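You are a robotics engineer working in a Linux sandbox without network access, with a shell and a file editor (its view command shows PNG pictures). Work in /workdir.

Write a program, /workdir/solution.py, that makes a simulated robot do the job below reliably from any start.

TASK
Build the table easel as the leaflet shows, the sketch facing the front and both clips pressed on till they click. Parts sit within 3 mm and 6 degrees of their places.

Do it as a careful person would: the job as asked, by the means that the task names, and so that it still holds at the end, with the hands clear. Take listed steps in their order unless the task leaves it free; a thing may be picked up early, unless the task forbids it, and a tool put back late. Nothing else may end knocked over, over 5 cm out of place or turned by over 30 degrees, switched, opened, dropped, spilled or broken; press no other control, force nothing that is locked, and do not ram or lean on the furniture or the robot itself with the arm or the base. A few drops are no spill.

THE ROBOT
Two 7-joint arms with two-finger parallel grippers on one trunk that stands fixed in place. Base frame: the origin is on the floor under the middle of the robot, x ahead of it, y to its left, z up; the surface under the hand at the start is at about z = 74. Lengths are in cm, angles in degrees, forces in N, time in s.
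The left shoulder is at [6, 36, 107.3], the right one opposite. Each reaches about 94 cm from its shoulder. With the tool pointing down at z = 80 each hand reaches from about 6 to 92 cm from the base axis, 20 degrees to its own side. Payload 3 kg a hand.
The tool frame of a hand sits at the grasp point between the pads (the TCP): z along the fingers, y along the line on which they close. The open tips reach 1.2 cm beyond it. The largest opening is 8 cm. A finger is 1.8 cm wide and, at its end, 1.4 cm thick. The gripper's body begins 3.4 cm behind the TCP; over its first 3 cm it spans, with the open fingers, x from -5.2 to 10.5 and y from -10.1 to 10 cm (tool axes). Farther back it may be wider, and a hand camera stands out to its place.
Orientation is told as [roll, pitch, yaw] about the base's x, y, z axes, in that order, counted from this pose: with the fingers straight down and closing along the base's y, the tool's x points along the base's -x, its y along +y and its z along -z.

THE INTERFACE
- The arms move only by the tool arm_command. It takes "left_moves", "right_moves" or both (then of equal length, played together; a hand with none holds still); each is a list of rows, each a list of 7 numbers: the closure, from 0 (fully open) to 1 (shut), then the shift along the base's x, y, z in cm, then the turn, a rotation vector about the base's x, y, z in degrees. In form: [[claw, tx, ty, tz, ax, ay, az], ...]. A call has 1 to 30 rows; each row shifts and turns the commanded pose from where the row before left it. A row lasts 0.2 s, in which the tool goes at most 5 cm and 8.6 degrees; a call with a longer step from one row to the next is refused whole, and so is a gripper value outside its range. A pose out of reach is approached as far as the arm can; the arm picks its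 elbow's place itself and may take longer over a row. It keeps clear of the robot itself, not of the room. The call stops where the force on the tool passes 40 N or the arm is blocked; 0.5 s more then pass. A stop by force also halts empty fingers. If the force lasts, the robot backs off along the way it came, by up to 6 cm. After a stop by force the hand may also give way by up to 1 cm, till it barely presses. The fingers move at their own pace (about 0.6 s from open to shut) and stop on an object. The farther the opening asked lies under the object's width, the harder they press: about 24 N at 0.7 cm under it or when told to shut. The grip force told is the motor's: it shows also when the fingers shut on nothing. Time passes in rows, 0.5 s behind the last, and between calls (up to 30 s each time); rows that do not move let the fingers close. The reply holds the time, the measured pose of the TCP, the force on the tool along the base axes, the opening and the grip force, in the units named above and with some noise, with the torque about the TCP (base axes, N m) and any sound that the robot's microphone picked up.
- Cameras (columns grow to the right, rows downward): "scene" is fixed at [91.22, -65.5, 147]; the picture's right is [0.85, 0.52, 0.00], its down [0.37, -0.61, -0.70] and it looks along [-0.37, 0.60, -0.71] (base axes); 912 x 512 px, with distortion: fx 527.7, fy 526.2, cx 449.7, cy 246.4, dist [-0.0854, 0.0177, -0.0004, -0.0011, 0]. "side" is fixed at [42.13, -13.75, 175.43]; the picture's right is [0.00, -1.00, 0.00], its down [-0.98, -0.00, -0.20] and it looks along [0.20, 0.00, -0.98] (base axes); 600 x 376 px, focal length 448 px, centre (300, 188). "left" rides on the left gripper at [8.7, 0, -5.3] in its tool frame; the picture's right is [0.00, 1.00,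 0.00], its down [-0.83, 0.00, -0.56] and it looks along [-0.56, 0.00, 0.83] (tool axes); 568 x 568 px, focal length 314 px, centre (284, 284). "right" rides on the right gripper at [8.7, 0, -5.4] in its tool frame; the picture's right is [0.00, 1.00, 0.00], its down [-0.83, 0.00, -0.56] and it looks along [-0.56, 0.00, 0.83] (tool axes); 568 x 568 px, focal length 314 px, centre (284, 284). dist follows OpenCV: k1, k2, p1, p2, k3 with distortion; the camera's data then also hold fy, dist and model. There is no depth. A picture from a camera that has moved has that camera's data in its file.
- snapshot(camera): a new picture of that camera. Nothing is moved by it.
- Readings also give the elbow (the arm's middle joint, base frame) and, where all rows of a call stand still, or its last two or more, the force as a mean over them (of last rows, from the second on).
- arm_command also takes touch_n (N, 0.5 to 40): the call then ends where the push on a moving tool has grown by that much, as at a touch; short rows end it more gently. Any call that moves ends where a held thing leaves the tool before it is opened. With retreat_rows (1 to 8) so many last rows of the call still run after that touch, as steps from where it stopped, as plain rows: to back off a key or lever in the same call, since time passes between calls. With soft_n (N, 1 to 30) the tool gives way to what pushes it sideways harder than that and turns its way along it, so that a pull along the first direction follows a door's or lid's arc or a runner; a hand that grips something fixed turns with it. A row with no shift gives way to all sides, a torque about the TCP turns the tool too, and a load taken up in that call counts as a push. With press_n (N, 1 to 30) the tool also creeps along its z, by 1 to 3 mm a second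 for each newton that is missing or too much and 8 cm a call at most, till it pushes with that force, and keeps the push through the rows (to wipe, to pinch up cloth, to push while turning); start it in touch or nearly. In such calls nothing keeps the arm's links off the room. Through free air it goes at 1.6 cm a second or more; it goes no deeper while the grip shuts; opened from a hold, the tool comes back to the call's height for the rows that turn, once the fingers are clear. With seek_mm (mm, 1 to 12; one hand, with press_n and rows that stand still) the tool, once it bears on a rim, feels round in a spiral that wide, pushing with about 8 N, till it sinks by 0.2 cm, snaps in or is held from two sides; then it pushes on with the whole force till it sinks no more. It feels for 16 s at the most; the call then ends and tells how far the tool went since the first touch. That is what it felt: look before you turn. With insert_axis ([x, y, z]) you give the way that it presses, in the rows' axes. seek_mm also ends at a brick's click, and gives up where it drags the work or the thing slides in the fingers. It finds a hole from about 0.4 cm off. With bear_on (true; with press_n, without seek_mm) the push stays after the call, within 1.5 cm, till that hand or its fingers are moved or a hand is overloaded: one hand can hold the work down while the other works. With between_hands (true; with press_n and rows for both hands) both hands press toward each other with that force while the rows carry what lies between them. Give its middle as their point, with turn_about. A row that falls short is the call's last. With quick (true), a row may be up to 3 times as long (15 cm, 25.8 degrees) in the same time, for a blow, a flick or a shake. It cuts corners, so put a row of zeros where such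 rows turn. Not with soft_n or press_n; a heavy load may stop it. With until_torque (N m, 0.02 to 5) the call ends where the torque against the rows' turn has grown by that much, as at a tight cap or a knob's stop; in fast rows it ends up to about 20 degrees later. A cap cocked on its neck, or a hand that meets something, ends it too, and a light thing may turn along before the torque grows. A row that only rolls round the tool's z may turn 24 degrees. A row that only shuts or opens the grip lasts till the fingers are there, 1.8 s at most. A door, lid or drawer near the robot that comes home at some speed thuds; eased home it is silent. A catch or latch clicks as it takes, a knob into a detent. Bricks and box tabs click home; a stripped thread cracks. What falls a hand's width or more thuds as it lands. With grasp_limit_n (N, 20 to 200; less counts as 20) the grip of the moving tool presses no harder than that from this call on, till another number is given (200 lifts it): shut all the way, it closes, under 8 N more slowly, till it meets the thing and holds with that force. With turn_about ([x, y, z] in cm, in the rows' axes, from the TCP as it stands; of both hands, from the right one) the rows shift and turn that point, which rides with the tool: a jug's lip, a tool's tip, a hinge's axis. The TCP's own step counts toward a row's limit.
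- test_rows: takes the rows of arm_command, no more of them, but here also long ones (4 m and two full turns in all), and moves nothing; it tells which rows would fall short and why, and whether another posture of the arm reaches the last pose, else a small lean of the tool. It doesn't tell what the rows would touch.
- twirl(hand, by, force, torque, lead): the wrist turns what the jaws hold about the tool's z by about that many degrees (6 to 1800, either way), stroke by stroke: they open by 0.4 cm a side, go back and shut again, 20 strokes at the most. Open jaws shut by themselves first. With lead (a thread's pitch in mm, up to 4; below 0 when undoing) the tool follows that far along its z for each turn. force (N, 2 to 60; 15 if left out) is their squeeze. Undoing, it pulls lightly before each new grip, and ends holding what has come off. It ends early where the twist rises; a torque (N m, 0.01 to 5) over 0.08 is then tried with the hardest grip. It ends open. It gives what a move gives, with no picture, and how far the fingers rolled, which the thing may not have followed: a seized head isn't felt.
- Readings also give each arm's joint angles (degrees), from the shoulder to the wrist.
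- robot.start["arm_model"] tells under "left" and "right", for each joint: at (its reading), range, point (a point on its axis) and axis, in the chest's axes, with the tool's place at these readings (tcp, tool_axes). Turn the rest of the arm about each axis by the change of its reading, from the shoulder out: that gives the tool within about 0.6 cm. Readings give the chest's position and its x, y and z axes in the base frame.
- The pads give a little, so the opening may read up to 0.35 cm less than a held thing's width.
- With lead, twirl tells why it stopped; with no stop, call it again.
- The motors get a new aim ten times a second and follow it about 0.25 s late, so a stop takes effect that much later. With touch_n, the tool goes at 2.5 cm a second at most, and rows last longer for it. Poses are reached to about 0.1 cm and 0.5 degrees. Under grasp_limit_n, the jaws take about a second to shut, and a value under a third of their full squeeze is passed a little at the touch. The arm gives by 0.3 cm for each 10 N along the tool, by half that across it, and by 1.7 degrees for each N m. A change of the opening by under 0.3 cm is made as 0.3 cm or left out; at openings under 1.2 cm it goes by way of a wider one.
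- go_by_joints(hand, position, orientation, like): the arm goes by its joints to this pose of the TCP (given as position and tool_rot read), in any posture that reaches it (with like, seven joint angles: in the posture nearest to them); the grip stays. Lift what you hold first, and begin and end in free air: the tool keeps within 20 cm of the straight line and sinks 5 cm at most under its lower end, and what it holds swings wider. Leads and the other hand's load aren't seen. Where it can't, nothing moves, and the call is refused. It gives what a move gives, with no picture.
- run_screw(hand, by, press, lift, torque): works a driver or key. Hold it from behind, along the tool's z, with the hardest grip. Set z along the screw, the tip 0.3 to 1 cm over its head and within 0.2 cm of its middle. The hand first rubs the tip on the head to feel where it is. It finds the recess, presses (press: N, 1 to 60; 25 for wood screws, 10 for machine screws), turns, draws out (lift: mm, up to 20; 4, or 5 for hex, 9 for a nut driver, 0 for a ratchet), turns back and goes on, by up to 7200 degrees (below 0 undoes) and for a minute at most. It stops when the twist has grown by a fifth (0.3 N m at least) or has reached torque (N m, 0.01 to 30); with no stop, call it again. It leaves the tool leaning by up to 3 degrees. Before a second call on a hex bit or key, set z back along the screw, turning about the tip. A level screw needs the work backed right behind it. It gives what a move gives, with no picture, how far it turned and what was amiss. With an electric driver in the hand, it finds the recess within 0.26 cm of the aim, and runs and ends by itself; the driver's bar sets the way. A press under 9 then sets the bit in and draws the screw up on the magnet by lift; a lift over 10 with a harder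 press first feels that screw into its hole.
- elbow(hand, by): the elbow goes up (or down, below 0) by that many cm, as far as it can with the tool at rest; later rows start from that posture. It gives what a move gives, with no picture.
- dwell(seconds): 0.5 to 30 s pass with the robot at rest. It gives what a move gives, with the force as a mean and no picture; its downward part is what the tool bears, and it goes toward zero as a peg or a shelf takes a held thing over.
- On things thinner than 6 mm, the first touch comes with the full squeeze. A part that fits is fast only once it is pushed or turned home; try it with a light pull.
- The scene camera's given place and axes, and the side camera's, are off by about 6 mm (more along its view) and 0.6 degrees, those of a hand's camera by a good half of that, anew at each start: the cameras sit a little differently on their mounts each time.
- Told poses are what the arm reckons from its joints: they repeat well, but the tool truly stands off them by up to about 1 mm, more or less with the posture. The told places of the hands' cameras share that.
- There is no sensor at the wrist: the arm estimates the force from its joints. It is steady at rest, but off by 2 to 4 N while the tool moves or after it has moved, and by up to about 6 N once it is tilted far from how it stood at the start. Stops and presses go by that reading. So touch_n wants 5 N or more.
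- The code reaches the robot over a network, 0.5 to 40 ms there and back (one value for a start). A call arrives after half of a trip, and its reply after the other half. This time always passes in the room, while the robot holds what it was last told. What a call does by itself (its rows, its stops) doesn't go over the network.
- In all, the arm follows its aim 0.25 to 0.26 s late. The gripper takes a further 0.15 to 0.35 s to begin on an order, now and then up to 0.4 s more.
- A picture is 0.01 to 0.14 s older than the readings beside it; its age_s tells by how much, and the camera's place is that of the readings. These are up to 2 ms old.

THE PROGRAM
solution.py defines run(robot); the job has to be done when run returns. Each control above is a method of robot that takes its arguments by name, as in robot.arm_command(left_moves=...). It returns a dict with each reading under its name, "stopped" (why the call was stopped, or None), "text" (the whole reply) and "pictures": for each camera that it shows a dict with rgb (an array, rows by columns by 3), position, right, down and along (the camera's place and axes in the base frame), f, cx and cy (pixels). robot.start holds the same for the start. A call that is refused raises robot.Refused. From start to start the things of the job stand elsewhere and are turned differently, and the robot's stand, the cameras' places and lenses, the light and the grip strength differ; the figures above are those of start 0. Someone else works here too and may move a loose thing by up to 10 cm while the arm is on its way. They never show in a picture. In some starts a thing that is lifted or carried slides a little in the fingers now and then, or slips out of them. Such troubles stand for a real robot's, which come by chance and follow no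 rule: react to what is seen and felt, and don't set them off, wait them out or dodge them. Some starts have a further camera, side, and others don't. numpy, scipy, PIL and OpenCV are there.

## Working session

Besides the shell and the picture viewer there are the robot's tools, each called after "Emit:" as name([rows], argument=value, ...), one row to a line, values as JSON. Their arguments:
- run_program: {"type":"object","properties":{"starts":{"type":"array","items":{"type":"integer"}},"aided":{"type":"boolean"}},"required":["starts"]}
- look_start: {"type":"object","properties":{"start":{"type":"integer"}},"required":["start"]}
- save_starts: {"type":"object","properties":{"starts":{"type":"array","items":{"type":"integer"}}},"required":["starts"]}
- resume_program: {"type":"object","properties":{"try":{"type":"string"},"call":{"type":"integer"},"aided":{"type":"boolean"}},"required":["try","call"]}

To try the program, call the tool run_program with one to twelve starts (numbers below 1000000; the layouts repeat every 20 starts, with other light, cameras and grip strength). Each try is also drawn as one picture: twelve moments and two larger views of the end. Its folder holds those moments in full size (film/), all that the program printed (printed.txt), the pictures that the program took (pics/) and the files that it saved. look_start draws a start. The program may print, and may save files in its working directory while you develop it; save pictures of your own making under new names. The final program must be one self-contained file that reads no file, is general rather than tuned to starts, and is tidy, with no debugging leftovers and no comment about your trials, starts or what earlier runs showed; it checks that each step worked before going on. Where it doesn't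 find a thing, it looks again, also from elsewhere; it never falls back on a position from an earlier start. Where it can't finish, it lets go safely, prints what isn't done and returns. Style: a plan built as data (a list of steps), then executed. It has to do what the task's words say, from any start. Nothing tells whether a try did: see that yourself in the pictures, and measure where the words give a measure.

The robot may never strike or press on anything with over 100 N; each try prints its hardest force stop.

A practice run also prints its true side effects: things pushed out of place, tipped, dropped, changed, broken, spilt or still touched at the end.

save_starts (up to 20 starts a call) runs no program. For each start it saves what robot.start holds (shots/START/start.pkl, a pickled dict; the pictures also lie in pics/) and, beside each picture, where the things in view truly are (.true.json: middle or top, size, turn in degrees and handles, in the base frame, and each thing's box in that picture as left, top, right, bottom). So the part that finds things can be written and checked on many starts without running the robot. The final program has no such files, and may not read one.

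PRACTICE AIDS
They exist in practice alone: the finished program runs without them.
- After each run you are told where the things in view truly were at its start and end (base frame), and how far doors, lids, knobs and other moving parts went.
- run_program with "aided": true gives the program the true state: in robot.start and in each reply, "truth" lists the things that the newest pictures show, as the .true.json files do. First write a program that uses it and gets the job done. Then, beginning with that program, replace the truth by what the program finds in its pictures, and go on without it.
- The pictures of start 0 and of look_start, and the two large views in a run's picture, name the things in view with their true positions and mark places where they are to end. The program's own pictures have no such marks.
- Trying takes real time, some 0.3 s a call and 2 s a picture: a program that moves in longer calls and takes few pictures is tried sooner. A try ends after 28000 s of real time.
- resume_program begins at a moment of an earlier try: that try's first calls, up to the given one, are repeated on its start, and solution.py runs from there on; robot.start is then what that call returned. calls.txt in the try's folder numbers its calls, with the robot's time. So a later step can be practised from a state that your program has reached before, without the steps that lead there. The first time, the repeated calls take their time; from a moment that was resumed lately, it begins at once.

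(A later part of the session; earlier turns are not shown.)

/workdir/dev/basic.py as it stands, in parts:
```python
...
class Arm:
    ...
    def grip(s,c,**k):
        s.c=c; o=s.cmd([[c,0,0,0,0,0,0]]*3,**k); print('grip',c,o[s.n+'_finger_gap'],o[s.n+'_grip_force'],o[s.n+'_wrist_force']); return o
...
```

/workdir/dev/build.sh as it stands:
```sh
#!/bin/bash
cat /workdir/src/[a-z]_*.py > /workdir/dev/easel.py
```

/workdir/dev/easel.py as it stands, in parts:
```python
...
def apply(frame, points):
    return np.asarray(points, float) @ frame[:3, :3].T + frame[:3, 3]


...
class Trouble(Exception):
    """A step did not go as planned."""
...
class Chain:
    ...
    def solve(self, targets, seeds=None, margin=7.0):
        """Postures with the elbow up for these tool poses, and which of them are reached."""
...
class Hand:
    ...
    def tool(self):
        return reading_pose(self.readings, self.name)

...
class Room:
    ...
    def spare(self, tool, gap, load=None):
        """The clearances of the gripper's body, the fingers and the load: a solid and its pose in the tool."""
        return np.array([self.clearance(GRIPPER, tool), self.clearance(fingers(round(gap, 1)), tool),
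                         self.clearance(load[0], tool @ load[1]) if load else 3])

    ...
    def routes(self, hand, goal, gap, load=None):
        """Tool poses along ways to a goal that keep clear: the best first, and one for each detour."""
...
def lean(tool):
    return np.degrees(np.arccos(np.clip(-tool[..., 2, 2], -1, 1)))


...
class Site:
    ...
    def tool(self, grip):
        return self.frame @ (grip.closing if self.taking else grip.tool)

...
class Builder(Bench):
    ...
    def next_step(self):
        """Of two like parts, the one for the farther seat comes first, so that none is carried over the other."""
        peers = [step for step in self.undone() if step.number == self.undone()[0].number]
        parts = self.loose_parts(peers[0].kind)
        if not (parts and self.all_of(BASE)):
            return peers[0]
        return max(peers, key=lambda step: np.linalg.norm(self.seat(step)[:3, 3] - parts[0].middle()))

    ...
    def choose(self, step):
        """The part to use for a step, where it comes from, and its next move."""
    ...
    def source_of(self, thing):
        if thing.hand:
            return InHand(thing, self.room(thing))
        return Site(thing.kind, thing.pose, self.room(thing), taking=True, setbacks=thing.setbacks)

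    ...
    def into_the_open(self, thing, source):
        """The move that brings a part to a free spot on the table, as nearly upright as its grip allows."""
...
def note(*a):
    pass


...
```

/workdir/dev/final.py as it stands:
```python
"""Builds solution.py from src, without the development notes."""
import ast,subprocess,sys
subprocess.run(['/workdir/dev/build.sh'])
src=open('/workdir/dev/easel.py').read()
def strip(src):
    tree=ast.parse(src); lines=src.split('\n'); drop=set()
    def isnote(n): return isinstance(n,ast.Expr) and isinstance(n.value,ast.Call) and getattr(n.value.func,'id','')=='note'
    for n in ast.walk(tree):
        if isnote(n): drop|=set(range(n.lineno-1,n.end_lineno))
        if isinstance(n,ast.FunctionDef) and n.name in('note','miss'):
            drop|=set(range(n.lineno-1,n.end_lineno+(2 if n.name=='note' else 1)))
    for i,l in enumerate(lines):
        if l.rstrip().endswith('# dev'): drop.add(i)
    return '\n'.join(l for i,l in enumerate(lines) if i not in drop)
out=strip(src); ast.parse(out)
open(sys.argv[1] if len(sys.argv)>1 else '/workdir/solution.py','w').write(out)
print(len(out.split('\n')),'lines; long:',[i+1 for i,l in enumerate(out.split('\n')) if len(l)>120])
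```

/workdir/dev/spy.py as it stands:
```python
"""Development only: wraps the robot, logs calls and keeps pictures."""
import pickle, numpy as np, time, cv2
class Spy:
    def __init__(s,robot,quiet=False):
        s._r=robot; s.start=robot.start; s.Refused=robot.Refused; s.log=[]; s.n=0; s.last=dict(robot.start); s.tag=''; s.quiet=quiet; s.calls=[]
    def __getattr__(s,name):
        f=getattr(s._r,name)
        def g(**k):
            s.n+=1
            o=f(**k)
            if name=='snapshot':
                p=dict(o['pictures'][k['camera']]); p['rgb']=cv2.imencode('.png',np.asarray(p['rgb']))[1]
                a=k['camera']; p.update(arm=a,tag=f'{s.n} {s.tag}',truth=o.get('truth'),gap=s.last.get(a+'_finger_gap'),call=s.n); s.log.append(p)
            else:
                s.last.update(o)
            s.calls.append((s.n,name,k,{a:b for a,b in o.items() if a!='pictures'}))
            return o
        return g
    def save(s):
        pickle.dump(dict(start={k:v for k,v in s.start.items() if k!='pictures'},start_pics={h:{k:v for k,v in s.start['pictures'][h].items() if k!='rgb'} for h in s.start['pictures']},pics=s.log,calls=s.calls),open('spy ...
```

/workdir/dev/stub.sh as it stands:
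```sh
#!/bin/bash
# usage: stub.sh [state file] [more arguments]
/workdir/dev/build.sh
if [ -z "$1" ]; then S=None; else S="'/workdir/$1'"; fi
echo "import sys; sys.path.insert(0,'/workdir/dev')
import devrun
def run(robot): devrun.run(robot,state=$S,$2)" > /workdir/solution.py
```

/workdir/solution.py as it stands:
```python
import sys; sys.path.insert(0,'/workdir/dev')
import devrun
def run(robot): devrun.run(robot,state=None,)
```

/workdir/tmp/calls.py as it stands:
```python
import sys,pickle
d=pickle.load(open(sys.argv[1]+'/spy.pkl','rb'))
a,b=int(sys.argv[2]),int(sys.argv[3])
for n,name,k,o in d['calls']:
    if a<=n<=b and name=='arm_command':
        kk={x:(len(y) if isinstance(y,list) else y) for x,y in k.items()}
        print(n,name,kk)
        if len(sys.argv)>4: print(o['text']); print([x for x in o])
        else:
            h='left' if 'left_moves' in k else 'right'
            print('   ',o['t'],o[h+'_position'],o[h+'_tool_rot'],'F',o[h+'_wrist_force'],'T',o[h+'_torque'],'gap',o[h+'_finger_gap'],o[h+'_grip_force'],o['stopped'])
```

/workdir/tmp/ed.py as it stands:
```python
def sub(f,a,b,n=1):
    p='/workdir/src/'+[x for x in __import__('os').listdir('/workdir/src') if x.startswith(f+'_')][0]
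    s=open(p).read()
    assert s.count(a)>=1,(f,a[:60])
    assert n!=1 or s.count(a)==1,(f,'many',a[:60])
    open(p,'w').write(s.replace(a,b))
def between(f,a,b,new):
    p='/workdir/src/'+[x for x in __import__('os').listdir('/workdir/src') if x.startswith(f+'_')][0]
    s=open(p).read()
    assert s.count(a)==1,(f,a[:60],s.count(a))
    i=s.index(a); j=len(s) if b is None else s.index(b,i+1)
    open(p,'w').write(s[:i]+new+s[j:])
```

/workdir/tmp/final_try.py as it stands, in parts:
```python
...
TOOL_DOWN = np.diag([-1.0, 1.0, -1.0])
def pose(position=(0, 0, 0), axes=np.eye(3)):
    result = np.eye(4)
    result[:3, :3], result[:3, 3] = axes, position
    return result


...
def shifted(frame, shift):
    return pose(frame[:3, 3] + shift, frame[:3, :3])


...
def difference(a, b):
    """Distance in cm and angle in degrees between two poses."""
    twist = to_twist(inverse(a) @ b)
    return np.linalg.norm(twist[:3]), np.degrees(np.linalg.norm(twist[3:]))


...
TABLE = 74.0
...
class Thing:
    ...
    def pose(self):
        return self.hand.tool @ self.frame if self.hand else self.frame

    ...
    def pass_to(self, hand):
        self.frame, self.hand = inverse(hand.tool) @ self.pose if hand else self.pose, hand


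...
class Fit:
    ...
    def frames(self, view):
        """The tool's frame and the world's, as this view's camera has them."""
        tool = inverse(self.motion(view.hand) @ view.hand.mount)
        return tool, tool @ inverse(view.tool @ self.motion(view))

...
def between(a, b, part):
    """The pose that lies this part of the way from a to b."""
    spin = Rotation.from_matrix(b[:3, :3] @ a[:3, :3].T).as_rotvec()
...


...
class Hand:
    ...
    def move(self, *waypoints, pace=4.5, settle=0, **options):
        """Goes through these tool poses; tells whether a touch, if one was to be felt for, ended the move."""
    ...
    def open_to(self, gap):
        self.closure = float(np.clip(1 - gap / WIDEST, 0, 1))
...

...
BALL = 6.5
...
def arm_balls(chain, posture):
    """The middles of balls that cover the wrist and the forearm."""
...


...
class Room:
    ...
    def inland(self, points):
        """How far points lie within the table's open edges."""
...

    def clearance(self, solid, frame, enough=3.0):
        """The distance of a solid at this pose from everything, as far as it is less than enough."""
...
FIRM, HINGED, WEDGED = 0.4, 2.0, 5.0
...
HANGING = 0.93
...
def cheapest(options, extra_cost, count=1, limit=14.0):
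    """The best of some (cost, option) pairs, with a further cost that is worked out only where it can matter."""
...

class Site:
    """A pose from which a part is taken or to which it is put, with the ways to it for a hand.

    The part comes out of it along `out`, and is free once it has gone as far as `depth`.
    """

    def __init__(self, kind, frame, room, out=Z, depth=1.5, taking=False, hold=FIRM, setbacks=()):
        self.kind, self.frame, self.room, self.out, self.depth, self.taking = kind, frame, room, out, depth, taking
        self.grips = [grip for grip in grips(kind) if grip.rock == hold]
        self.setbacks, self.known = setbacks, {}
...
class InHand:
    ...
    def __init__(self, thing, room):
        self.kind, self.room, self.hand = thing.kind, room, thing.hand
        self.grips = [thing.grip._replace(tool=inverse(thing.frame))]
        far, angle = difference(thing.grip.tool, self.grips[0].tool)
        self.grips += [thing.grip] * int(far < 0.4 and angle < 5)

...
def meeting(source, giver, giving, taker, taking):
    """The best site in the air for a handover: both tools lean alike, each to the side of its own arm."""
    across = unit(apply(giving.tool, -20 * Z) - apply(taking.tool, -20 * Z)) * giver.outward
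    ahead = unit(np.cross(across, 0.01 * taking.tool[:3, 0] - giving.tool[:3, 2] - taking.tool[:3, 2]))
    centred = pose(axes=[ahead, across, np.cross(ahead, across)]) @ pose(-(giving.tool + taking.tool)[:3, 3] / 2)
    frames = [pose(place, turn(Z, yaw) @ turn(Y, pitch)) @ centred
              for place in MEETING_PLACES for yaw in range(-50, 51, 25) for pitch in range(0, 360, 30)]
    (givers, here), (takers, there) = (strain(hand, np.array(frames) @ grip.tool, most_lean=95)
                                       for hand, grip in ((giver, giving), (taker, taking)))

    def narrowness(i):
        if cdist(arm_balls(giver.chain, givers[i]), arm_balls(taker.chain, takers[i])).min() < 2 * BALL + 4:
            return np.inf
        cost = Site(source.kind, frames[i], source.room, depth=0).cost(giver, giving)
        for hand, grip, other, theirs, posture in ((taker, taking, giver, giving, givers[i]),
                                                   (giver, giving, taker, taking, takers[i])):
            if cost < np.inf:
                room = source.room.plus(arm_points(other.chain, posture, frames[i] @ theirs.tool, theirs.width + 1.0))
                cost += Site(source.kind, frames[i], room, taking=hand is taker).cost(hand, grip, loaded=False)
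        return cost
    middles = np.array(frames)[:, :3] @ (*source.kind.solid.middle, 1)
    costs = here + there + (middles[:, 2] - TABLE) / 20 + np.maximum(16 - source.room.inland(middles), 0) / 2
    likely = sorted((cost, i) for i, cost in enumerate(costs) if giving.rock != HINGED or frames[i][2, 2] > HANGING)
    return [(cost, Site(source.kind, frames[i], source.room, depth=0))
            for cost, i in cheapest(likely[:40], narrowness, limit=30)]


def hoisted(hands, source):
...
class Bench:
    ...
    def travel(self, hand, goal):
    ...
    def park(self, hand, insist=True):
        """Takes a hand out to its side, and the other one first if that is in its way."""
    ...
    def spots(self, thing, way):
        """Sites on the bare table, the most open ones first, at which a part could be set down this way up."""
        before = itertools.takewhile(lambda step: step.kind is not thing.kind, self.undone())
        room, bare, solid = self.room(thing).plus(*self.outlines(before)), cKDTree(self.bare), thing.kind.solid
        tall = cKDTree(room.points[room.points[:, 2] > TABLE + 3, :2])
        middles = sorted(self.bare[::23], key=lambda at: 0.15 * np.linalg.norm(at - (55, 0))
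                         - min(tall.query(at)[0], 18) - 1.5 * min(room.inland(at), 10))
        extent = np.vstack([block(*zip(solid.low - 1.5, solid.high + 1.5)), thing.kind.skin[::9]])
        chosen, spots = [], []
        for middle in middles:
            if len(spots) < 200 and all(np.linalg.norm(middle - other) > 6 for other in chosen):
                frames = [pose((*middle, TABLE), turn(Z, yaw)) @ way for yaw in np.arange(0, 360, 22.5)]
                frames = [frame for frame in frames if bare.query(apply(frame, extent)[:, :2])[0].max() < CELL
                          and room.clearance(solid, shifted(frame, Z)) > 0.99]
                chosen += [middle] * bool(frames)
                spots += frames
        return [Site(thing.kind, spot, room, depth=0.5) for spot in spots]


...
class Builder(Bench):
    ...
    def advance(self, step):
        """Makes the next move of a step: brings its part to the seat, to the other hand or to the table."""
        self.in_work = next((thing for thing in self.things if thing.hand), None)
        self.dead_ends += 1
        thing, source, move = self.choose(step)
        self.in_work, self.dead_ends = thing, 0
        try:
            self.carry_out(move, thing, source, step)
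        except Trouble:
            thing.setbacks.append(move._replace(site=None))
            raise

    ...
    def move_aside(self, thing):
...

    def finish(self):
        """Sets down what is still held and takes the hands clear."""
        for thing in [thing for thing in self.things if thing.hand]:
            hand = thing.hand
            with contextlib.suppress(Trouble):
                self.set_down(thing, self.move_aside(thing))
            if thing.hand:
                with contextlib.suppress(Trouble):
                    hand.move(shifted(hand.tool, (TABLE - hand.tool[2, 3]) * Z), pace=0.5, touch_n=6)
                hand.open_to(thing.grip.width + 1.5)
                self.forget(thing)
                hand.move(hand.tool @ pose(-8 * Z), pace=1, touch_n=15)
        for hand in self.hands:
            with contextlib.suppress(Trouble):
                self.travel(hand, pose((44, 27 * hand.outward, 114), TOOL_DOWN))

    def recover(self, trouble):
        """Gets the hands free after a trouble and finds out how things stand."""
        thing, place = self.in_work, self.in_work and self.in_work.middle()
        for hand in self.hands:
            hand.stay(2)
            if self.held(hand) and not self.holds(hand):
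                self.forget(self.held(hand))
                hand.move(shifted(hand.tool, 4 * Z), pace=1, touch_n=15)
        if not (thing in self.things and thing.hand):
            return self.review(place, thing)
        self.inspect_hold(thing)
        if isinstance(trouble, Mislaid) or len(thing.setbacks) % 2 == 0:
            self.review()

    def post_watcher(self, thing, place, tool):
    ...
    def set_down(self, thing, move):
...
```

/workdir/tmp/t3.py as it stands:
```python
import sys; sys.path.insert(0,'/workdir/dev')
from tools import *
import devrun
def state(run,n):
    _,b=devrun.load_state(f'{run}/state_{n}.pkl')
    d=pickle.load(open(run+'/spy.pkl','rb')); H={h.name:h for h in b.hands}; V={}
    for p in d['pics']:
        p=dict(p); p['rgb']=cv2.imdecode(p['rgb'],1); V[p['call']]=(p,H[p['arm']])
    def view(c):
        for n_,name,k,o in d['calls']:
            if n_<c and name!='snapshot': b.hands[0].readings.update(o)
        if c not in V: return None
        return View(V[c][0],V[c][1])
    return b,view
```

View /workdir/runs/054_start210/film.png

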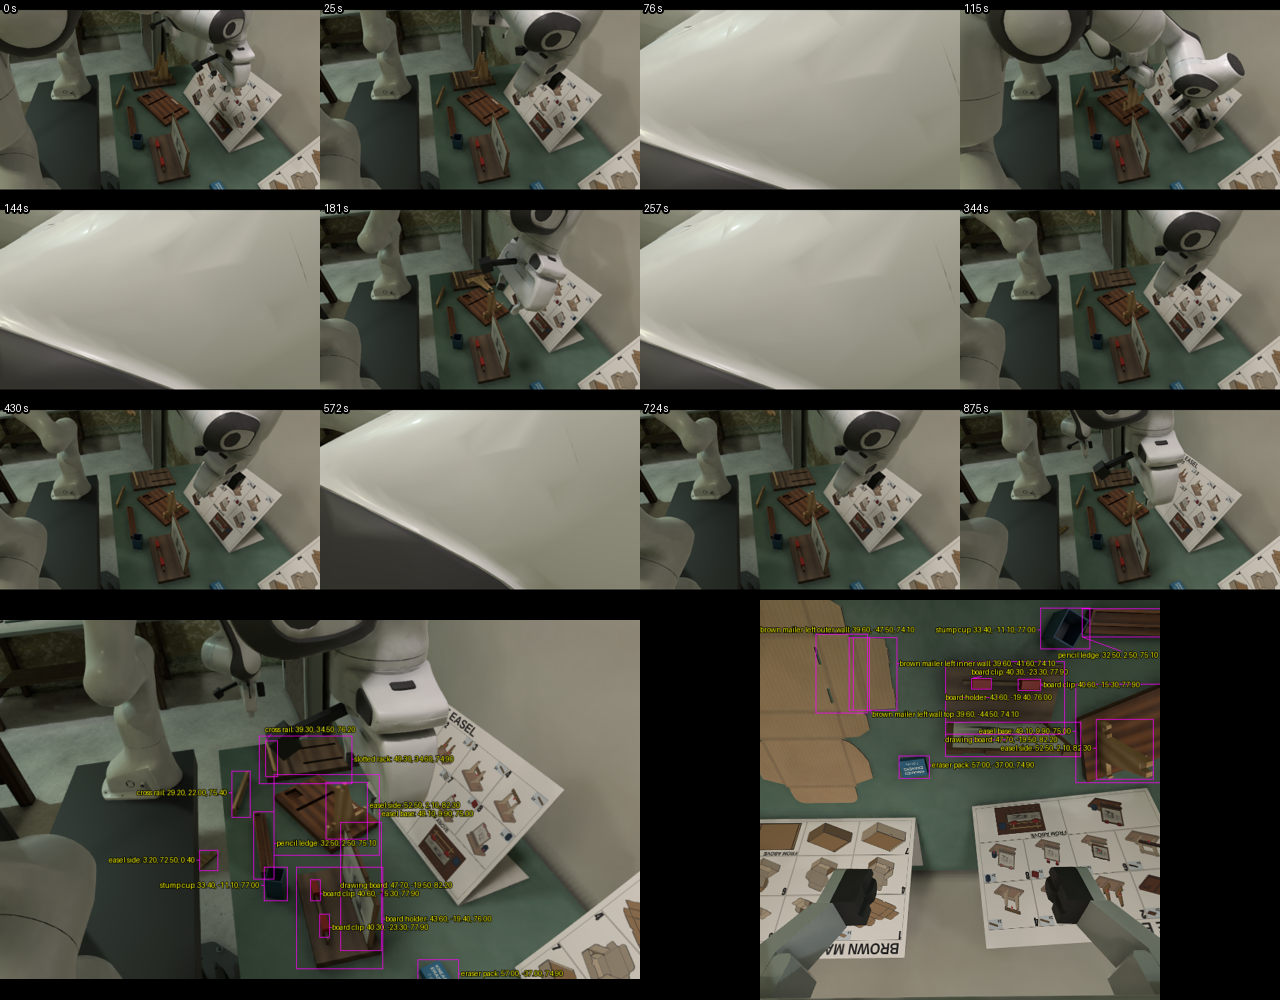

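```bash
cd /workdir; grep -v "^ *[0-9]* [0-9]*s *\(measure\|at \|seeking\)" runs/054_start210/log.txt | cut -c1-200 | tail -n +34 | head -70; ls runs/054_start210/ | tr '\n' ' '; cat tmp/u2.py; python3 tmp/calls.py runs/054_start210 136 152 | cut -c1-260
```

```text
133 236s relocate side 1 1 280 [-0.01 0.08 -0.04] [-0.09 -0.08 -0.04]
136 239s relocate side 0.98 0.98 266 [0.02 -0.02 0.03] [0.03 0 -0.06]
138 242s gripped 3.54 21.9 [-1.5 1.9 1.4]
140 244s PRINT Looking again, because there is no clear way for the left hand.
140 244s TROUBLE there is no clear way for the left hand
146 268s watcher [-9.18 1.59 31.4] 27.32
148 268s ==== right side
148 268s way right side hand over left [-1.01 -3.93 1.79] 3.6 35.58 [54 5.25 89.43] [0 0.7 12.3]
151 286s PRINT Looking again, because there is no clear way for the left hand.
151 286s TROUBLE there is no clear way for the left hand
157 312s watcher [-9.26 1.61 31.38] 27.32
174 336s   seated left side [-0.02 0 -0.01 -0.06 0.12 -0.03]
174 336s ==== right side
174 336s way right side hand over left [-1 -3.92 1.79] 3.6 35.58 [53.99 5.25 89.43] [0 0.7 12.3]
176 347s PRINT Looking again, because there is no clear way for the left hand.
176 347s TROUBLE there is no clear way for the left hand
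182 369s watcher [-9.11 -0.38 31.41] 27.32
184 369s ==== right side
184 369s way right side hand over left [-0.99 -3.9 1.8] 3.6 35.55 [53.98 5.24 89.42] [0 0.7 12.3]
187 385s PRINT Looking again, because there is no clear way for the left hand.
187 385s TROUBLE there is no clear way for the left hand
193 407s watcher [-9.08 -0.4 31.42] 27.32
208 430s   seated left side [-0.02 -0.01 -0.01 -0.04 0.17 -0.01]
208 430s ==== right side
208 430s way right side hand over left [-0.99 -3.89 1.8] 3.6 35.54 [53.97 5.23 89.42] [0 0.7 12.3]
210 440s PRINT Looking again, because there is no clear way for the left hand.
210 440s TROUBLE there is no clear way for the left hand
216 463s watcher [-9.07 -0.4 31.42] 27.32
218 463s ==== right side
218 463s way right side hand over left [-0.99 -3.9 1.79] 3.6 35.53 [53.98 5.23 89.41] [0 0.7 12.3]
221 479s PRINT Looking again, because there is no clear way for the left hand.
221 479s TROUBLE there is no clear way for the left hand
227 501s watcher [-9.05 -0.4 31.43] 27.32
242 523s   seated left side [-0.02 0 -0.01 0.06 0.21 -0.02]
242 523s ==== right side
242 523s way right side hand over left [-0.99 -3.89 1.8] 3.6 35.51 [53.97 5.22 89.41] [0 0.7 12.3]
244 533s PRINT Looking again, because there is no clear way for the left hand.
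244 533s TROUBLE there is no clear way for the left hand
250 555s watcher [-9.03 -0.4 31.44] 27.32
252 555s ==== right side
252 555s way right side hand over left [-1 -3.9 1.79] 3.6 35.52 [53.98 5.22 89.4] [0 0.7 12.3]
255 572s PRINT Looking again, because there is no clear way for the left hand.
255 572s TROUBLE there is no clear way for the left hand
261 596s watcher [-9.02 -0.41 31.44] 27.32
276 619s   seated left side [-0.03 0 0 0.06 0.24 0]
276 619s ==== right side
276 619s way right side hand over left [-1 -3.9 1.8] 3.6 35.52 [53.99 5.22 89.4] [0 0.7 12.3]
278 630s PRINT Looking again, because there is no clear way for the left hand.
278 630s TROUBLE there is no clear way for the left hand
284 652s watcher [-9.01 -0.41 31.44] 27.32
286 652s ==== right side
286 652s way right side hand over left [-1 -3.91 1.8] 3.6 35.53 [53.99 5.22 89.4] [0 0.7 12.3]
289 670s PRINT Looking again, because there is no clear way for the left hand.
289 670s TROUBLE there is no clear way for the left hand
295 693s watcher [-9 -0.42 31.45] 27.32
310 717s   seated left side [-0.02 -0.01 -0.01 0.01 0.19 -0.09]
310 717s ==== right side
310 717s way right side hand over left [-1 -3.91 1.8] 3.6 35.52 [53.99 5.22 89.39] [0 0.7 12.3]
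312 727s PRINT Looking again, because there is no clear way for the left hand.
312 727s TROUBLE there is no clear way for the left hand
318 749s watcher [-8.98 -0.44 31.45] 27.32
320 749s ==== right side
320 749s way right side hand over left [-1 -3.9 1.8] 3.6 35.51 [53.99 5.21 89.39] [0 0.7 12.3]
323 765s PRINT Looking again, because there is no clear way for the left hand.
323 765s TROUBLE there is no clear way for the left hand
329 787s watcher [-8.96 -0.44 31.46] 27.32
344 810s   seated left side [-0.02 0.01 -0.02 0.12 0.21 0.06]
344 810s ==== right side
344 810s way right side hand over left [-1 -3.91 1.8] 3.6 35.51 [53.99 5.21 89.38] [0 0.7 12.3]
346 820s PRINT Looking again, because there is no clear way for the left hand.
calls.txt film film.png log.txt pics printed.txt solution.py spy.pkl state_128.pkl state_148.pkl state_174.pkl state_184.pkl state_208.pkl state_218.pkl state_242.pkl state_252.pkl state_276.pkl state_286.pkl state_310.pkl state_320.pkl state_344.pkl state_39.pkl state_76.pkl import sys,time; sys.path.insert(0,'/workdir/tmp')
from t3 import *
def show(run,n,drop=None):
    b,view=state(run,n); t0=time.time()
    if drop: drop(b)
    step=b.next_step()
    try:
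        t,src,m=b.choose(step)
        print(run,step.name,t.middle().round(1),m.action,m.hand.name,m.grip.tool[:3,3].round(1),round(lean(m.site.tool(m.grip))),apply(m.site.frame,t.kind.solid.middle).round(1),yaw_of(m.site.frame@inverse(t.pose)),m.onward and (m.onward.tool[:3,3].round(1),round(lean(m.site.tool(m.onward)))),round(time.time()-t0))
    except Trouble as e: print(run,step.name,e,round(time.time()-t0))
if __name__=='__main__':
  if len(sys.argv)>1:
    for a in sys.argv[1:]: show('runs/'+a.split(':')[0],int(a.split(':')[1]))
  else:
    for run,n in [('runs/028_start3',111),('runs/027_start5',210),('runs/028_start6',115),('runs/028_start12',115)]: show(run,n)
    show('runs/028_start3',111,lambda b:b.forget(b.all_of(RAIL)[0]))
137 arm_command {'left_moves': 2}
    239.9 [47.33, 31.09, 77.35] [-0.2, -7.9, 13.4] F [-1.1, 1.8, 1.5] T [-0.27, -0.26, 0.06] gap 5.19 0.1 None
138 arm_command {'left_moves': 1}
    241.5 [47.37, 31.1, 77.42] [-0.1, -7.8, 13.3] F [-1.5, 1.9, 1.4] T [-0.26, -0.28, 0.02] gap 3.54 21.9 None
139 arm_command {'left_moves': 4}
    242.8 [47.35, 31.1, 79.29] [-0.1, -7.8, 13.4] F [-0.4, 1.0, -0.4] T [-0.15, -0.13, 0.07] gap 3.54 22.1 None
140 arm_command {'left_moves': 1}
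    243.6 [47.39, 31.09, 80.82] [-0.1, -7.8, 13.3] F [0.1, 0.1, -0.1] T [-0.09, 0.03, 0.0] gap 3.54 22.0 None
141 arm_command {'left_moves': 2}
    256.9 [47.4, 31.1, 80.81] [-0.1, -7.8, 13.3] F [0.0, 0.1, 0.0] T [-0.08, 0.0, 0.0] gap 3.54 22.2 None
142 arm_command {'right_moves': 2}
    257.8 [36.01, -56.06, 113.02] [0.3, -0.2, 0.1] F [-0.2, -1.1, -0.4] T [0.24, 0.1, 0.08] gap 8.01 0.0 None
144 arm_command {'right_moves': 30}
    265.7 [60.02, 7.33, 91.84] [1.0, -24.8, 98.3] F [-2.5, -0.1, -0.8] T [0.09, -0.04, -0.06] gap 8.01 0.1 None
145 arm_command {'right_moves': 4}
    267.0 [56.89, 13.29, 88.29] [-0.7, -27.2, 105.6] F [-2.1, -0.1, -1.4] T [0.07, 0.12, -0.01] gap 8.01 0.1 None
146 arm_command {'right_moves': 1}
    267.9 [56.91, 13.27, 88.29] [-0.7, -27.3, 105.6] F [-2.0, -0.1, -1.5] T [0.07, 0.14, -0.01] gap 8.01 0.0 None
150 arm_command {'right_moves': 30}
    283.5 [44.5, -51.35, 112.42] [3.2, -3.8, 15.8] F [-2.4, -0.3, -0.9] T [0.11, -0.25, -0.06] gap 8.01 0.0 None
151 arm_command {'right_moves': 4}
    285.6 [36.04, -56.02, 113.05] [0.2, -0.2, 0.0] F [0.2, 1.7, 0.8] T [-0.23, 0.04, -0.16] gap 8.01 0.0 None
152 arm_command {'left_moves': 2}
    300.7 [47.39, 31.11, 80.82] [-0.1, -7.8, 13.4] F [-1.0, 0.3, -2.0] T [-0.11, -0.13, 0.04] gap 3.54 21.9 None
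```

```bash
cd /workdir; tail -8 runs/054_start210/log.txt | cut -c1-200; python3 tmp/calls.py runs/054_start210 344 365 | cut -c1-260; cat tmp/t3.py | head -50
```

```text
346 820s PRINT Looking again, because there is no clear way for the left hand.
346 820s TROUBLE there is no clear way for the left hand
352 843s watcher [-8.96 -0.46 31.46] 27.32
354 843s refit side 0.63 (0.96 396.5) [-0.02 0.01 0.05] [0.4 4.73 -0.1]
358 865s heard thud, thud
361 875s PRINT Not done: right side, low rail, top rail, ledge, board, left clip, right clip, cup.
361 875s TRUE les [0.01 0 0.02] ris [-11.99 0 0.02] lor [21.57 8.57 -2.61] tor [21.57 11.17 -13.01] lel [2.38 22.12 -3.81] bob [-23.85 13.53 -4.55] lec [-11.66 16.1 -15.55] ric [-22.66 16.1 -15.55] cu
361 875s real 1551.98
346 arm_command {'right_moves': 13}
    820.4 [36.0, -55.99, 112.99] [0.1, 0.0, 0.0] F [0.5, 0.8, -0.9] T [-0.09, 0.1, 0.03] gap 8.01 0.1 None
347 arm_command {'left_moves': 2}
    830.9 [35.99, 55.98, 112.99] [-0.2, 0.0, 0.1] F [0.1, 0.8, -1.2] T [-0.06, 0.01, -0.05] gap 3.51 22.3 None
348 arm_command {'right_moves': 2}
    831.8 [35.99, -55.99, 113.0] [0.0, 0.1, -0.1] F [0.3, 0.8, -0.6] T [-0.08, 0.08, 0.04] gap 8.01 0.0 None
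350 arm_command {'right_moves': 30}
    838.9 [59.17, 12.76, 121.91] [-1.3, -20.5, 69.7] F [-0.9, 1.3, -0.2] T [-0.14, 0.11, 0.02] gap 8.01 0.0 None
351 arm_command {'right_moves': 12}
    841.9 [40.49, 36.51, 119.79] [-0.7, -27.4, 90.3] F [-1.0, 1.0, -2.8] T [0.1, 0.09, -0.09] gap 8.01 0.1 None
352 arm_command {'right_moves': 1}
    842.6 [40.49, 36.5, 119.8] [-0.7, -27.4, 90.3] F [-1.0, 1.0, -2.8] T [0.11, 0.1, -0.09] gap 8.01 0.0 None
355 arm_command {'left_moves': 30, 'touch_n': 6}
    852.4 [36.03, 56.04, 98.34] [-0.2, 0.0, 0.1] F [-0.8, 1.3, 0.7] T [-0.2, -0.17, 0.01] gap 3.51 22.5 None
356 arm_command {'left_moves': 30, 'touch_n': 6}
    858.9 [36.04, 55.99, 83.65] [-0.2, -0.1, 0.1] F [0.6, 0.3, -0.2] T [0.03, 0.1, 0.06] gap 3.51 21.8 None
357 arm_command {'left_moves': 19, 'touch_n': 6}
    863.7 [36.03, 56.0, 74.34] [-0.3, 0.0, 0.2] F [0.0, 0.8, 1.8] T [-0.41, -0.23, 0.28] gap 3.54 21.9 None
358 arm_command {'left_moves': 1}
    864.8 [36.01, 55.98, 74.32] [0.1, -0.1, -0.3] F [-1.0, 0.8, -0.2] T [-0.17, -0.25, 0.2] gap 5.16 0.0 None
359 arm_command {'left_moves': 9, 'touch_n': 15}
    868.6 [36.04, 56.0, 82.47] [0.1, -0.1, -0.3] F [-0.7, 0.6, -2.2] T [-0.13, -0.05, 0.02] gap 5.16 0.0 None
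361 arm_command {'right_moves': 22}
    875.4 [43.99, -27.08, 114.02] [0.2, -0.1, 0.0] F [-1.4, 1.0, -0.5] T [-0.02, 0.0, -0.01] gap 8.01 0.1 None
import sys; sys.path.insert(0,'/workdir/dev')
from tools import *
import devrun
def state(run,n):
    _,b=devrun.load_state(f'{run}/state_{n}.pkl')
    d=pickle.load(open(run+'/spy.pkl','rb')); H={h.name:h for h in b.hands}; V={}
    for p in d['pics']:
        p=dict(p); p['rgb']=cv2.imdecode(p['rgb'],1); V[p['call']]=(p,H[p['arm']])
    def view(c):
        for n_,name,k,o in d['calls']:
            if n_<c and name!='snapshot': b.hands[0].readings.update(o)
        if c not in V: return None
        return View(V[c][0],V[c][1])
    return b,view
```

```bash
cd /workdir; cat > tmp/v1.py <<'EOF'
import sys,time; sys.path.insert(0,'/workdir/tmp')
from t3 import *
np.set_printoptions(precision=2,suppress=True,linewidth=160)
b,view=state('runs/054_start210',int(sys.argv[1]))
t,src,m=b.choose(b.next_step())
hand=m.hand; goal=m.site.tool(m.grip)
print(m.action,goal,lean(goal), 'partner',hand.partner.tool[:3,3])
print('posture',hand.posture, 'goal',hand.chain.solve([goal],margin=2.0), hand.chain.low, hand.chain.high)
room=b.room(t); load=(t.kind.solid,t.frame)
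print('start spare',room.spare(hand.tool,hand.gap,load),'goal',room.spare(goal,hand.gap,load), 'middle',apply(m.site.frame,t.kind.solid.middle))
rs=list(room.routes(hand,goal,hand.gap,load)); print(len(rs))
for r in rs[:20]:
    print(len(r),[p[:3,3].round(0) for p in r[::6]])
    
EOF
python3 tmp/v1.py 148; python3 - <<'EOF'
import pickle
d=pickle.load(open('/workdir/runs/054_start210/spy.pkl','rb'))
print([ (n,name) for n,name,k,o in d['calls'] if 138<=n<=153])
for n,name,k,o in d['calls']:
    if name=='test_rows' and 138<=n<=153: print(n,o.get('text','')[:400])
EOF
grep -n "test_rows" runs/054_start210/calls.txt | head
```

```text
hand over [[-0.77 -0.49  0.4  51.36]
 [-0.63  0.65 -0.42  2.35]
 [-0.05 -0.58 -0.81 91.51]
 [ 0.    0.    0.    1.  ]] 35.578718289304575 partner [56.91 13.27 88.29]
posture [ 21.1  12.9 -12.8 156.5   0.5   3.6  21.7] goal (array([[  6.8 ,  15.78,  25.78, 144.15, -12.51, -13.05,  81.21]]), array([ True])) [-164.  -99. -164.    6. -164.  -33. -209.] [164.  99. 164. 174. 164. 179. 119.]
start spare [3. 3. 3.] goal [ 3.    0.58 -0.05] middle [57.7   0.37 93.76]
0
[(138, 'arm_command'), (139, 'arm_command'), (140, 'arm_command'), (141, 'arm_command'), (142, 'arm_command'), (143, 'test_rows'), (144, 'arm_command'), (145, 'arm_command'), (146, 'arm_command'), (147, 'snapshot'), (148, 'snapshot'), (149, 'test_rows'), (150, 'arm_command'), (151, 'arm_command'), (152, 'arm_command'), (153, 'arm_command')]
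143 every row is in reach
149 every row is in reach
25:25 54.8 s test_rows
27:27 58.0 s test_rows
29:29 61.1 s test_rows
32:32 65.2 s test_rows
35:35 68.7 s test_rows
38:38 71.6 s test_rows
40:40 88.7 s test_rows
50:50 102.1 s test_rows
54:54 110.9 s test_rows
77:77 131.4 s test_rows
```

```bash
cd /workdir/tmp; cat > e_new3.py <<'EOF'
from ed import *
sub('h', '''class Site:
    """A pose from which''', '''def failures_at(setbacks, frame):
    """How many of these failed moves were to bring the part to a pose like this one."""
    return sum(np.less(difference(move.site, frame), (8, 40)).all() for move in setbacks)


class Site:
    """A pose from which''')
sub('h', '''        self.kind, self.room, self.hand = thing.kind, room, thing.hand
''', '''        self.kind, self.room, self.hand, self.setbacks = thing.kind, room, thing.hand, thing.setbacks
''')
sub('h', '''        if cdist(arm_balls(giver.chain, givers[i]), arm_balls(taker.chain, takers[i])).min() < 2 * BALL + 4:
            return np.inf
        cost = Site(source.kind, frames[i], source.room, depth=0).cost(giver, giving)
''', '''        if cdist(arm_balls(giver.chain, givers[i]), arm_balls(taker.chain, takers[i])).min() < 2 * BALL + 4:
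            return np.inf
        cost = Site(source.kind, frames[i], source.room, depth=0).cost(giver, giving)
        cost += 4 * failures_at(source.setbacks, frames[i])
''')
sub('h', '''    likely = sorted((cost, i) for i, cost in enumerate(costs) if giving.rock != HINGED or frames[i][2, 2] > HANGING)
    return [(cost, Site(source.kind, frames[i], source.room, depth=0))
            for cost, i in cheapest(likely[:40], narrowness, limit=30)]
''', '''    likely = sorted((cost, i) for i, cost in enumerate(costs) if giving.rock != HINGED or frames[i][2, 2] > HANGING)
    clear = ((cost, i) for cost, i in likely[:200] if source.room.clearance(source.kind.solid, frames[i]) > 2.5)
    return [(cost, Site(source.kind, frames[i], source.room, depth=0))
            for cost, i in cheapest(itertools.islice(clear, 40), narrowness, limit=30)]
''')
sub('j', '''thing.setbacks.append(move._replace(site=None))''', '''thing.setbacks.append(move._replace(site=move.site.frame))''')
sub('i', '''                          and room.clearance(solid, shifted(frame, Z)) > 0.99]''',
'''                          and room.clearance(solid, shifted(frame, Z)) > 0.99
                          and failures_at(thing.setbacks, frame) < 2]''')
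between('j', '''    def finish(self):''', '''    def recover(self, trouble):''', '''    def finish(self):
        """Sets down what is still held and takes the hands clear."""
        for thing in [thing for thing in self.things if thing.hand]:
            with contextlib.suppress(Trouble):
                self.park(thing.hand.partner)
                self.set_down(thing, self.move_aside(thing))
            for middle in self.open_places(thing)[:5]:
                with contextlib.suppress(Trouble):
                    if thing.hand:
                        self.lay_down(thing, middle)
        for hand in self.hands:
            with contextlib.suppress(Trouble):
                self.travel(hand, pose((44, 27 * hand.outward, 114), TOOL_DOWN))

    def open_places(self, thing):
        """Places on the bare table, those farthest from all things and from its edges first."""
        room = self.room(thing)
        others = cKDTree(room.points[:, :2])
        return sorted(self.bare[::199], key=lambda at: -min(others.query(at)[0], room.inland(at)))

    def lay_down(self, thing, middle):
        """Lowers a part over one place just as it is held, and lets it go once it touches."""
        hand = thing.hand
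        self.travel(hand, shifted(hand.tool, (*middle, TABLE + 22) - thing.middle()))
        hand.move(shifted(hand.tool, -22 * Z), pace=0.5, touch_n=6)
        thing.pass_to(None)
        hand.open_to(thing.grip.width + 1.5)
        hand.move(hand.tool @ pose(-8 * Z), pace=1, touch_n=15)

''')
EOF
python3 e_new3.py; cd ..; dev/build.sh; python3 dev/final.py tmp/final_try.py; grep -n "def between" -A8 tmp/ed.py; grep -n "setbacks" src/*.py dev/devrun.py | cut -c1-170; sed -n 1,200p dev/devrun.py | grep -n "def load_state" -A25
```

```text
2570 lines; long: []
7:def between(f,a,b,new):
8-    p='/workdir/src/'+[x for x in __import__('os').listdir('/workdir/src') if x.startswith(f+'_')][0]
9-    s=open(p).read()
10-    assert s.count(a)==1,(f,a[:60],s.count(a))
11-    i=s.index(a); j=len(s) if b is None else s.index(b,i+1)
12-    open(p,'w').write(s[:i]+new+s[j:])
src/c_view.py:27:        self.setbacks = []
src/h_grips.py:102:def failures(setbacks, hand, grip):
src/h_grips.py:104:    return sum(move.hand is hand and np.less(difference(move.grip.tool, grip.tool), (3, 25)).all() for move in setbacks)
src/h_grips.py:107:def failures_at(setbacks, frame):
src/h_grips.py:109:    return sum(np.less(difference(move.site, frame), (8, 40)).all() for move in setbacks)
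src/h_grips.py:118:    def __init__(self, kind, frame, room, out=Z, depth=1.5, taking=False, hold=FIRM, setbacks=()):
src/h_grips.py:121:        self.setbacks, self.known = setbacks, {}
src/h_grips.py:136:            costs += [grip.cost + 3 * max(failures(self.setbacks, hand, grip) - 1, 0) for grip in self.grips]
src/h_grips.py:182:        self.kind, self.room, self.hand, self.setbacks = thing.kind, room, thing.hand, thing.setbacks
src/h_grips.py:321:        cost += 4 * failures_at(source.setbacks, frames[i])
src/h_grips.py:338:    site = Site(source.kind, source.frame, source.room, depth=19, taking=True, hold=HINGED, setbacks=source.setbacks)
src/i_bench.py:348:                          and failures_at(thing.setbacks, frame) < 2]
src/j_work.py:41:            thing.setbacks.append(move._replace(site=move.site.frame))
src/j_work.py:102:        return Site(thing.kind, thing.pose, self.room(thing), taking=True, setbacks=thing.setbacks)
src/j_work.py:115:            if later and thing in self.loose_parts(thing.kind) and not unmoved and len(thing.setbacks) < 3:
src/j_work.py:127:        if not thing.hand or failures(thing.setbacks, thing.hand, thing.grip) < 2:
src/j_work.py:198:        if isinstance(trouble, Mislaid) or len(thing.setbacks) % 2 == 0:
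src/j_work.py:235:        there = self.relocate(thing, hand.look(), freedom, wary=len(thing.setbacks) < 2)
dev/devrun.py:26:    for t in b.things: t.__dict__.setdefault('setbacks',[])
18:def load_state(path,robot=None):
19-    u=U(open(path,'rb')); u.robot=robot; n,b=u.load()
20-    b.hands[0].partner,b.hands[1].partner=b.hands[::-1]
21-    for h in b.hands: h.clicked=False
22-    b.__dict__.setdefault('pressed_on',set()); b.__dict__.setdefault('dead_ends',0); b.__dict__.setdefault('last_places',{}); b.__dict__.setdefault('last_built',[])
23-    b.__dict__.setdefault('found_free',{})
24-    if 'bounds' not in b.__dict__:
25-        col=np.round(b.bare[:,1]/.4); b.bounds=easel.Bounds(np.median([b.bare[col==c,0].min() for c in np.unique(col)]),np.percentile(b.bare[:,1],99.5),b.wall)
26-    for t in b.things: t.__dict__.setdefault('setbacks',[])
27-    return n,b
28-class Done(BaseException): pass
29-NAMES={'easel side':'side','cross rail':'rail','pencil ledge':'ledge','drawing board':'board','board clip':'clip','stump cup':'cup'}
30-def true_end(robot,note):
31-    things={}
32-    for p in robot.log[-8:]:
33-        t=p['truth']
34-        if not t: continue
35-        for x in (t['things'] if isinstance(t,dict) else t): things[x['name'],tuple(np.round(x['centre'],0))]=x
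36-    if not things: return
37-    base=[x for x in things.values() if x['name']=='easel base'][0]
38-    B=robot.builder.base.pose
39-    T=easel.pose(np.array(base['centre'])-[0,0,1],B[:3,:3]); out=[]
40-    for step in easel.PLAN:
41-        want=easel.apply(step.seat,step.kind.solid.middle)
42-        c=[easel.apply(easel.inverse(T),x['centre'])-want for x in things.values() if NAMES.get(x['name'])==step.kind.name]
43-        if c: out+=[step.name[:2]+step.kind.name[0],min(c,key=np.linalg.norm)]
```

```bash
cd /workdir; sed -i "s/^    return n,b$/    for t in b.things: t.setbacks=[m if m.site is not None else m._replace(site=np.eye(4)) for m in t.setbacks]\n    return n,b/" dev/devrun.py; python3 tmp/v1.py 148; python3 tmp/u2.py 054_start210:128 054_start210:344; cat > tmp/v2.py <<'EOF'
import sys,time; sys.path.insert(0,'/workdir/tmp')
from t3 import *
np.set_printoptions(precision=2,suppress=True,linewidth=160)
b,view=state('runs/054_start210',344)
t=[t for t in b.things if t.hand][0]
print(b.bounds,len(b.bare),b.open_places(t)[:5])
print(b.into_the_open(t,b.source_of(t)))
EOF
python3 tmp/v2.py
```

```text
hand over [[-0.77 -0.49  0.4  51.36]
 [-0.63  0.65 -0.42  2.35]
 [-0.05 -0.58 -0.81 98.51]
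 [ 0.    0.    0.    1.  ]] 35.578718289304575 partner [56.91 13.27 88.29]
posture [ 21.1  12.9 -12.8 156.5   0.5   3.6  21.7] goal (array([[ 40.11,   3.46,   3.02, 139.78,  53.63,   2.11,  28.51]]), array([ True])) [-164.  -99. -164.    6. -164.  -33. -209.] [164.  99. 164. 174. 164. 179. 119.]
start spare [3. 3. 3.] goal [3. 3. 3.] middle [ 57.7    0.37 100.76]
36
10 [array([49., 29., 82.]), array([54., 11., 93.])]
10 [array([47., 28., 83.]), array([49., 11., 94.])]
12 [array([50., 31., 83.]), array([57., 18., 93.])]
12 [array([47., 27., 83.]), array([37., 12., 92.])]
11 [array([47., 31., 84.]), array([52., 15., 96.])]
12 [array([49., 29., 83.]), array([51., 15., 96.])]
18 [array([47., 35., 81.]), array([53., 39., 85.]), array([56., 20., 92.])]
11 [array([47., 28., 83.]), array([46., 12., 98.])]
17 [array([46., 34., 82.]), array([51., 30., 92.]), array([53., 13., 96.])]
13 [array([51., 31., 83.]), array([54., 17., 95.]), array([51.,  2., 99.])]
14 [array([47., 31., 85.]), array([59., 21., 96.]), array([52.,  3., 98.])]
14 [array([47., 31., 84.]), array([49., 19., 97.]), array([ 50.,   4., 102.])]
15 [array([47., 31., 85.]), array([60., 21., 94.]), array([ 50.,   7., 104.])]
17 [array([46., 34., 82.]), array([48., 31., 93.]), array([ 50.,  11., 102.])]
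14 [array([47., 28., 84.]), array([39., 14., 98.]), array([ 51.,   3., 100.])]
19 [array([47., 35., 81.]), array([52., 38., 86.]), array([54., 19., 97.]), array([51.,  2., 99.])]
25 [array([47., 31., 84.]), array([ 47.,  31., 103.]), array([ 64.,  23., 110.]), array([ 58.,  10., 109.]), array([51.,  2., 99.])]
26 [array([47., 31., 84.]), array([ 47.,  31., 103.]), array([ 64.,  23., 110.]), array([ 63.,   9., 109.]), array([ 51.,   2., 101.])]
10 [array([49., 29., 82.]), array([54., 11., 93.])]
10 [array([47., 28., 83.]), array([49., 11., 94.])]
runs/054_start210 right side [52.5 26.3 76.3] hand over left [-1.1 -3.9  1.8] 36 [ 57.7   0.4 100.7] 23.78 (array([ 0. ,  0.7, 12.3]), 56) 8
runs/054_start210 right side [ 39.7  50.2 111.4] hand over left [-1.  -3.9  1.8] 36 [ 57.7   0.4 100.7] 39.62 (array([ 0. ,  0.7, 12.3]), 56) 7
Bounds(front=np.float64(23.99999999999998), left=np.float64(47.200000000001666), wall=np.float64(93.99999999999973)) 22336 [array([ 60.4, -34.8]), array([ 53.2, -40.4]), array([ 60. , -43.2]), array([86., 36.]), array([92.4, 36. ])]
[(np.float64(0.8823825059086474), Move(action='set down', hand=<easel.Hand object at 0x7f5713fe5d30>, grip=Grip(tool=array([[ 0.16, -0.  ,  0.99, -1.  ],
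       [-0.99, -0.01,  0.16, -3.91],
       [ 0.01, -1.  , -0.  ,  1.8 ],
       [ 0.  ,  0.  ,  0.  ,  1.  ]]), closing=array([[ 0.14, -0.  ,  0.99, -1.06],
       [-0.99, -0.  ,  0.14, -3.92],
       [ 0.  , -1.  ,  0.  ,  1.8 ],
       [ 0.  ,  0.  ,  0.  ,  1.  ]]), width=3.6, cost=1.0522448979591839, slack=1.6, rock=0.4), site=<easel.Site object at 0x7f57136187d0>, onward=None))]
```

```bash
cd /workdir/tmp; cat > e_new4.py <<'EOF'
from ed import *
between('j', '''    def open_places(self, thing):''', '''    def lay_down(''', '''    def open_places(self):
        """Places on the table, those with the most bare table round them first."""
        some = self.bare[::199]
        return some[np.argsort(-cKDTree(self.bare).query_ball_point(some, 12, return_length=True))]

''')
sub('j','self.open_places(thing)[:5]','self.open_places()[:20]')
EOF
python3 e_new4.py; cd ..; dev/build.sh; sed -i 's/open_places(t)/open_places()/' tmp/v2.py; python3 tmp/v2.py | head -8; sed -n 45,130p dev/devrun.py
```

```text
Bounds(front=np.float64(23.99999999999998), left=np.float64(47.200000000001666), wall=np.float64(93.99999999999973)) 22336 [[ 78.   31.2]
 [ 78.8  37.2]
 [ 60.4 -34.8]
 [ 70.4  34.8]
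 [ 60.8 -28. ]]
[(np.float64(0.8823825059086474), Move(action='set down', hand=<easel.Hand object at 0x7ff012e25d30>, grip=Grip(tool=array([[ 0.16, -0.  ,  0.99, -1.  ],
       [-0.99, -0.01,  0.16, -3.91],
       [ 0.01, -1.  , -0.  ,  1.8 ],
    note('TRUE',*out)
def run(robot,f=None,state=None,until=None,most=999,fallen=False,scene=None):
    if state and ',' in state:
        def gap(path):
            r=load_state('/workdir/'+path.replace('/workdir/',''))[1].hands[0].readings
            return np.abs(np.subtract(r['left_position'],robot.start['left_position'])).sum()+abs(r['t']-robot.start['t'])
        state='/workdir/'+min(state.split(','),key=gap).replace('/workdir/','')
    robot=Spy(robot); log=open('log.txt','w'); t0=time.time()
    easel.print=lambda *a:(note('PRINT',*a),a[0].startswith('Look') or print(*a))
    def note(*a):
        log.write(f'{robot.n} {robot.last["t"]:.0f}s '+' '.join(fmt(x) for x in a)+'\n'); log.flush()
    easel.note=note
    do=easel.Builder.advance; count=[]
    def logged(self,step,*a):
        self.hands[0].readings.pop('pictures',None)
        count.append(1)
        if step.name==until or len(count)>most: raise Done
        note('====',step.name); P(open(f'state_{robot.n}.pkl','wb')).dump((robot.n,self)); robot.builder=self
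        return do(self,step,*a)
    easel.Builder.advance=logged
    if state:
        robot.n,b=load_state(state,robot)
        robot.last.update(b.hands[0].readings)
        for t in b.things: t.frame=easel.rigid(t.frame)
        def init(self,r): self.__dict__.update(b.__dict__)
        easel.Builder.__init__=init
        survey=easel.Builder.survey; first=[1]
        easel.Builder.survey=lambda self,*a:(first.pop() if first else survey(self,*a))
        if fallen:  # resumed just after a slip that happened in the earlier try
            t,_,m=b.choose(b.next_step()); t.hand,t.grip,t.frame=m.hand,m.grip,easel.inverse(m.grip.tool); b.in_work=t
            b.hands[0].readings.update(robot.start); robot.last.update(robot.start); robot.n=fallen
            for h in b.hands: h.aim=h.tool; h.closure=1.0 if h is m.hand else 1-h.gap/8
            def again(self): raise easel.Trouble('resumed')
            easel.Builder.survey=again
        if scene:
            import scen
            def setup(self):
                robot.builder=self; getattr(scen,scene[0])(self,*scene[1:])
            easel.Builder.survey=setup
    try: (f or easel.run)(robot)
    except Done: pass
    except Exception: note(traceback.format_exc()); print(traceback.format_exc()[-300:])
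    finally:
        try: true_end(robot,note)
        except Exception as e: note('no truth',e)
        note('real',time.time()-t0); robot.save()
```

```bash
cd /workdir; cat >> dev/scen.py <<'EOF'

def laydown(b):
    import contextlib
    t=[t for t in b.things if t.hand][0]
    b.park(t.hand.partner)
    for middle in b.open_places()[:20]:
        try:
            if t.hand: b.lay_down(t,middle); easel.note('laid',middle,t.middle())
        except easel.Trouble as e: easel.note('no',middle,e)
    b.in_work=t
    raise easel.Trouble('resumed')
EOF
head -5 dev/scen.py; dev/stub.sh runs/054_start210/state_148.pkl "most=2,scene=('laydown',)"; cat solution.py
```

```text
"""Practice set-ups: a part is laid down in an awkward pose, then the program has to go on from there."""
import easel
from easel import *
def lay_board(b,face=1,pick=0):
    note=easel.note
import sys; sys.path.insert(0,'/workdir/dev')
import devrun
def run(robot): devrun.run(robot,state='/workdir/runs/054_start210/state_148.pkl',most=2,scene=('laydown',))
```

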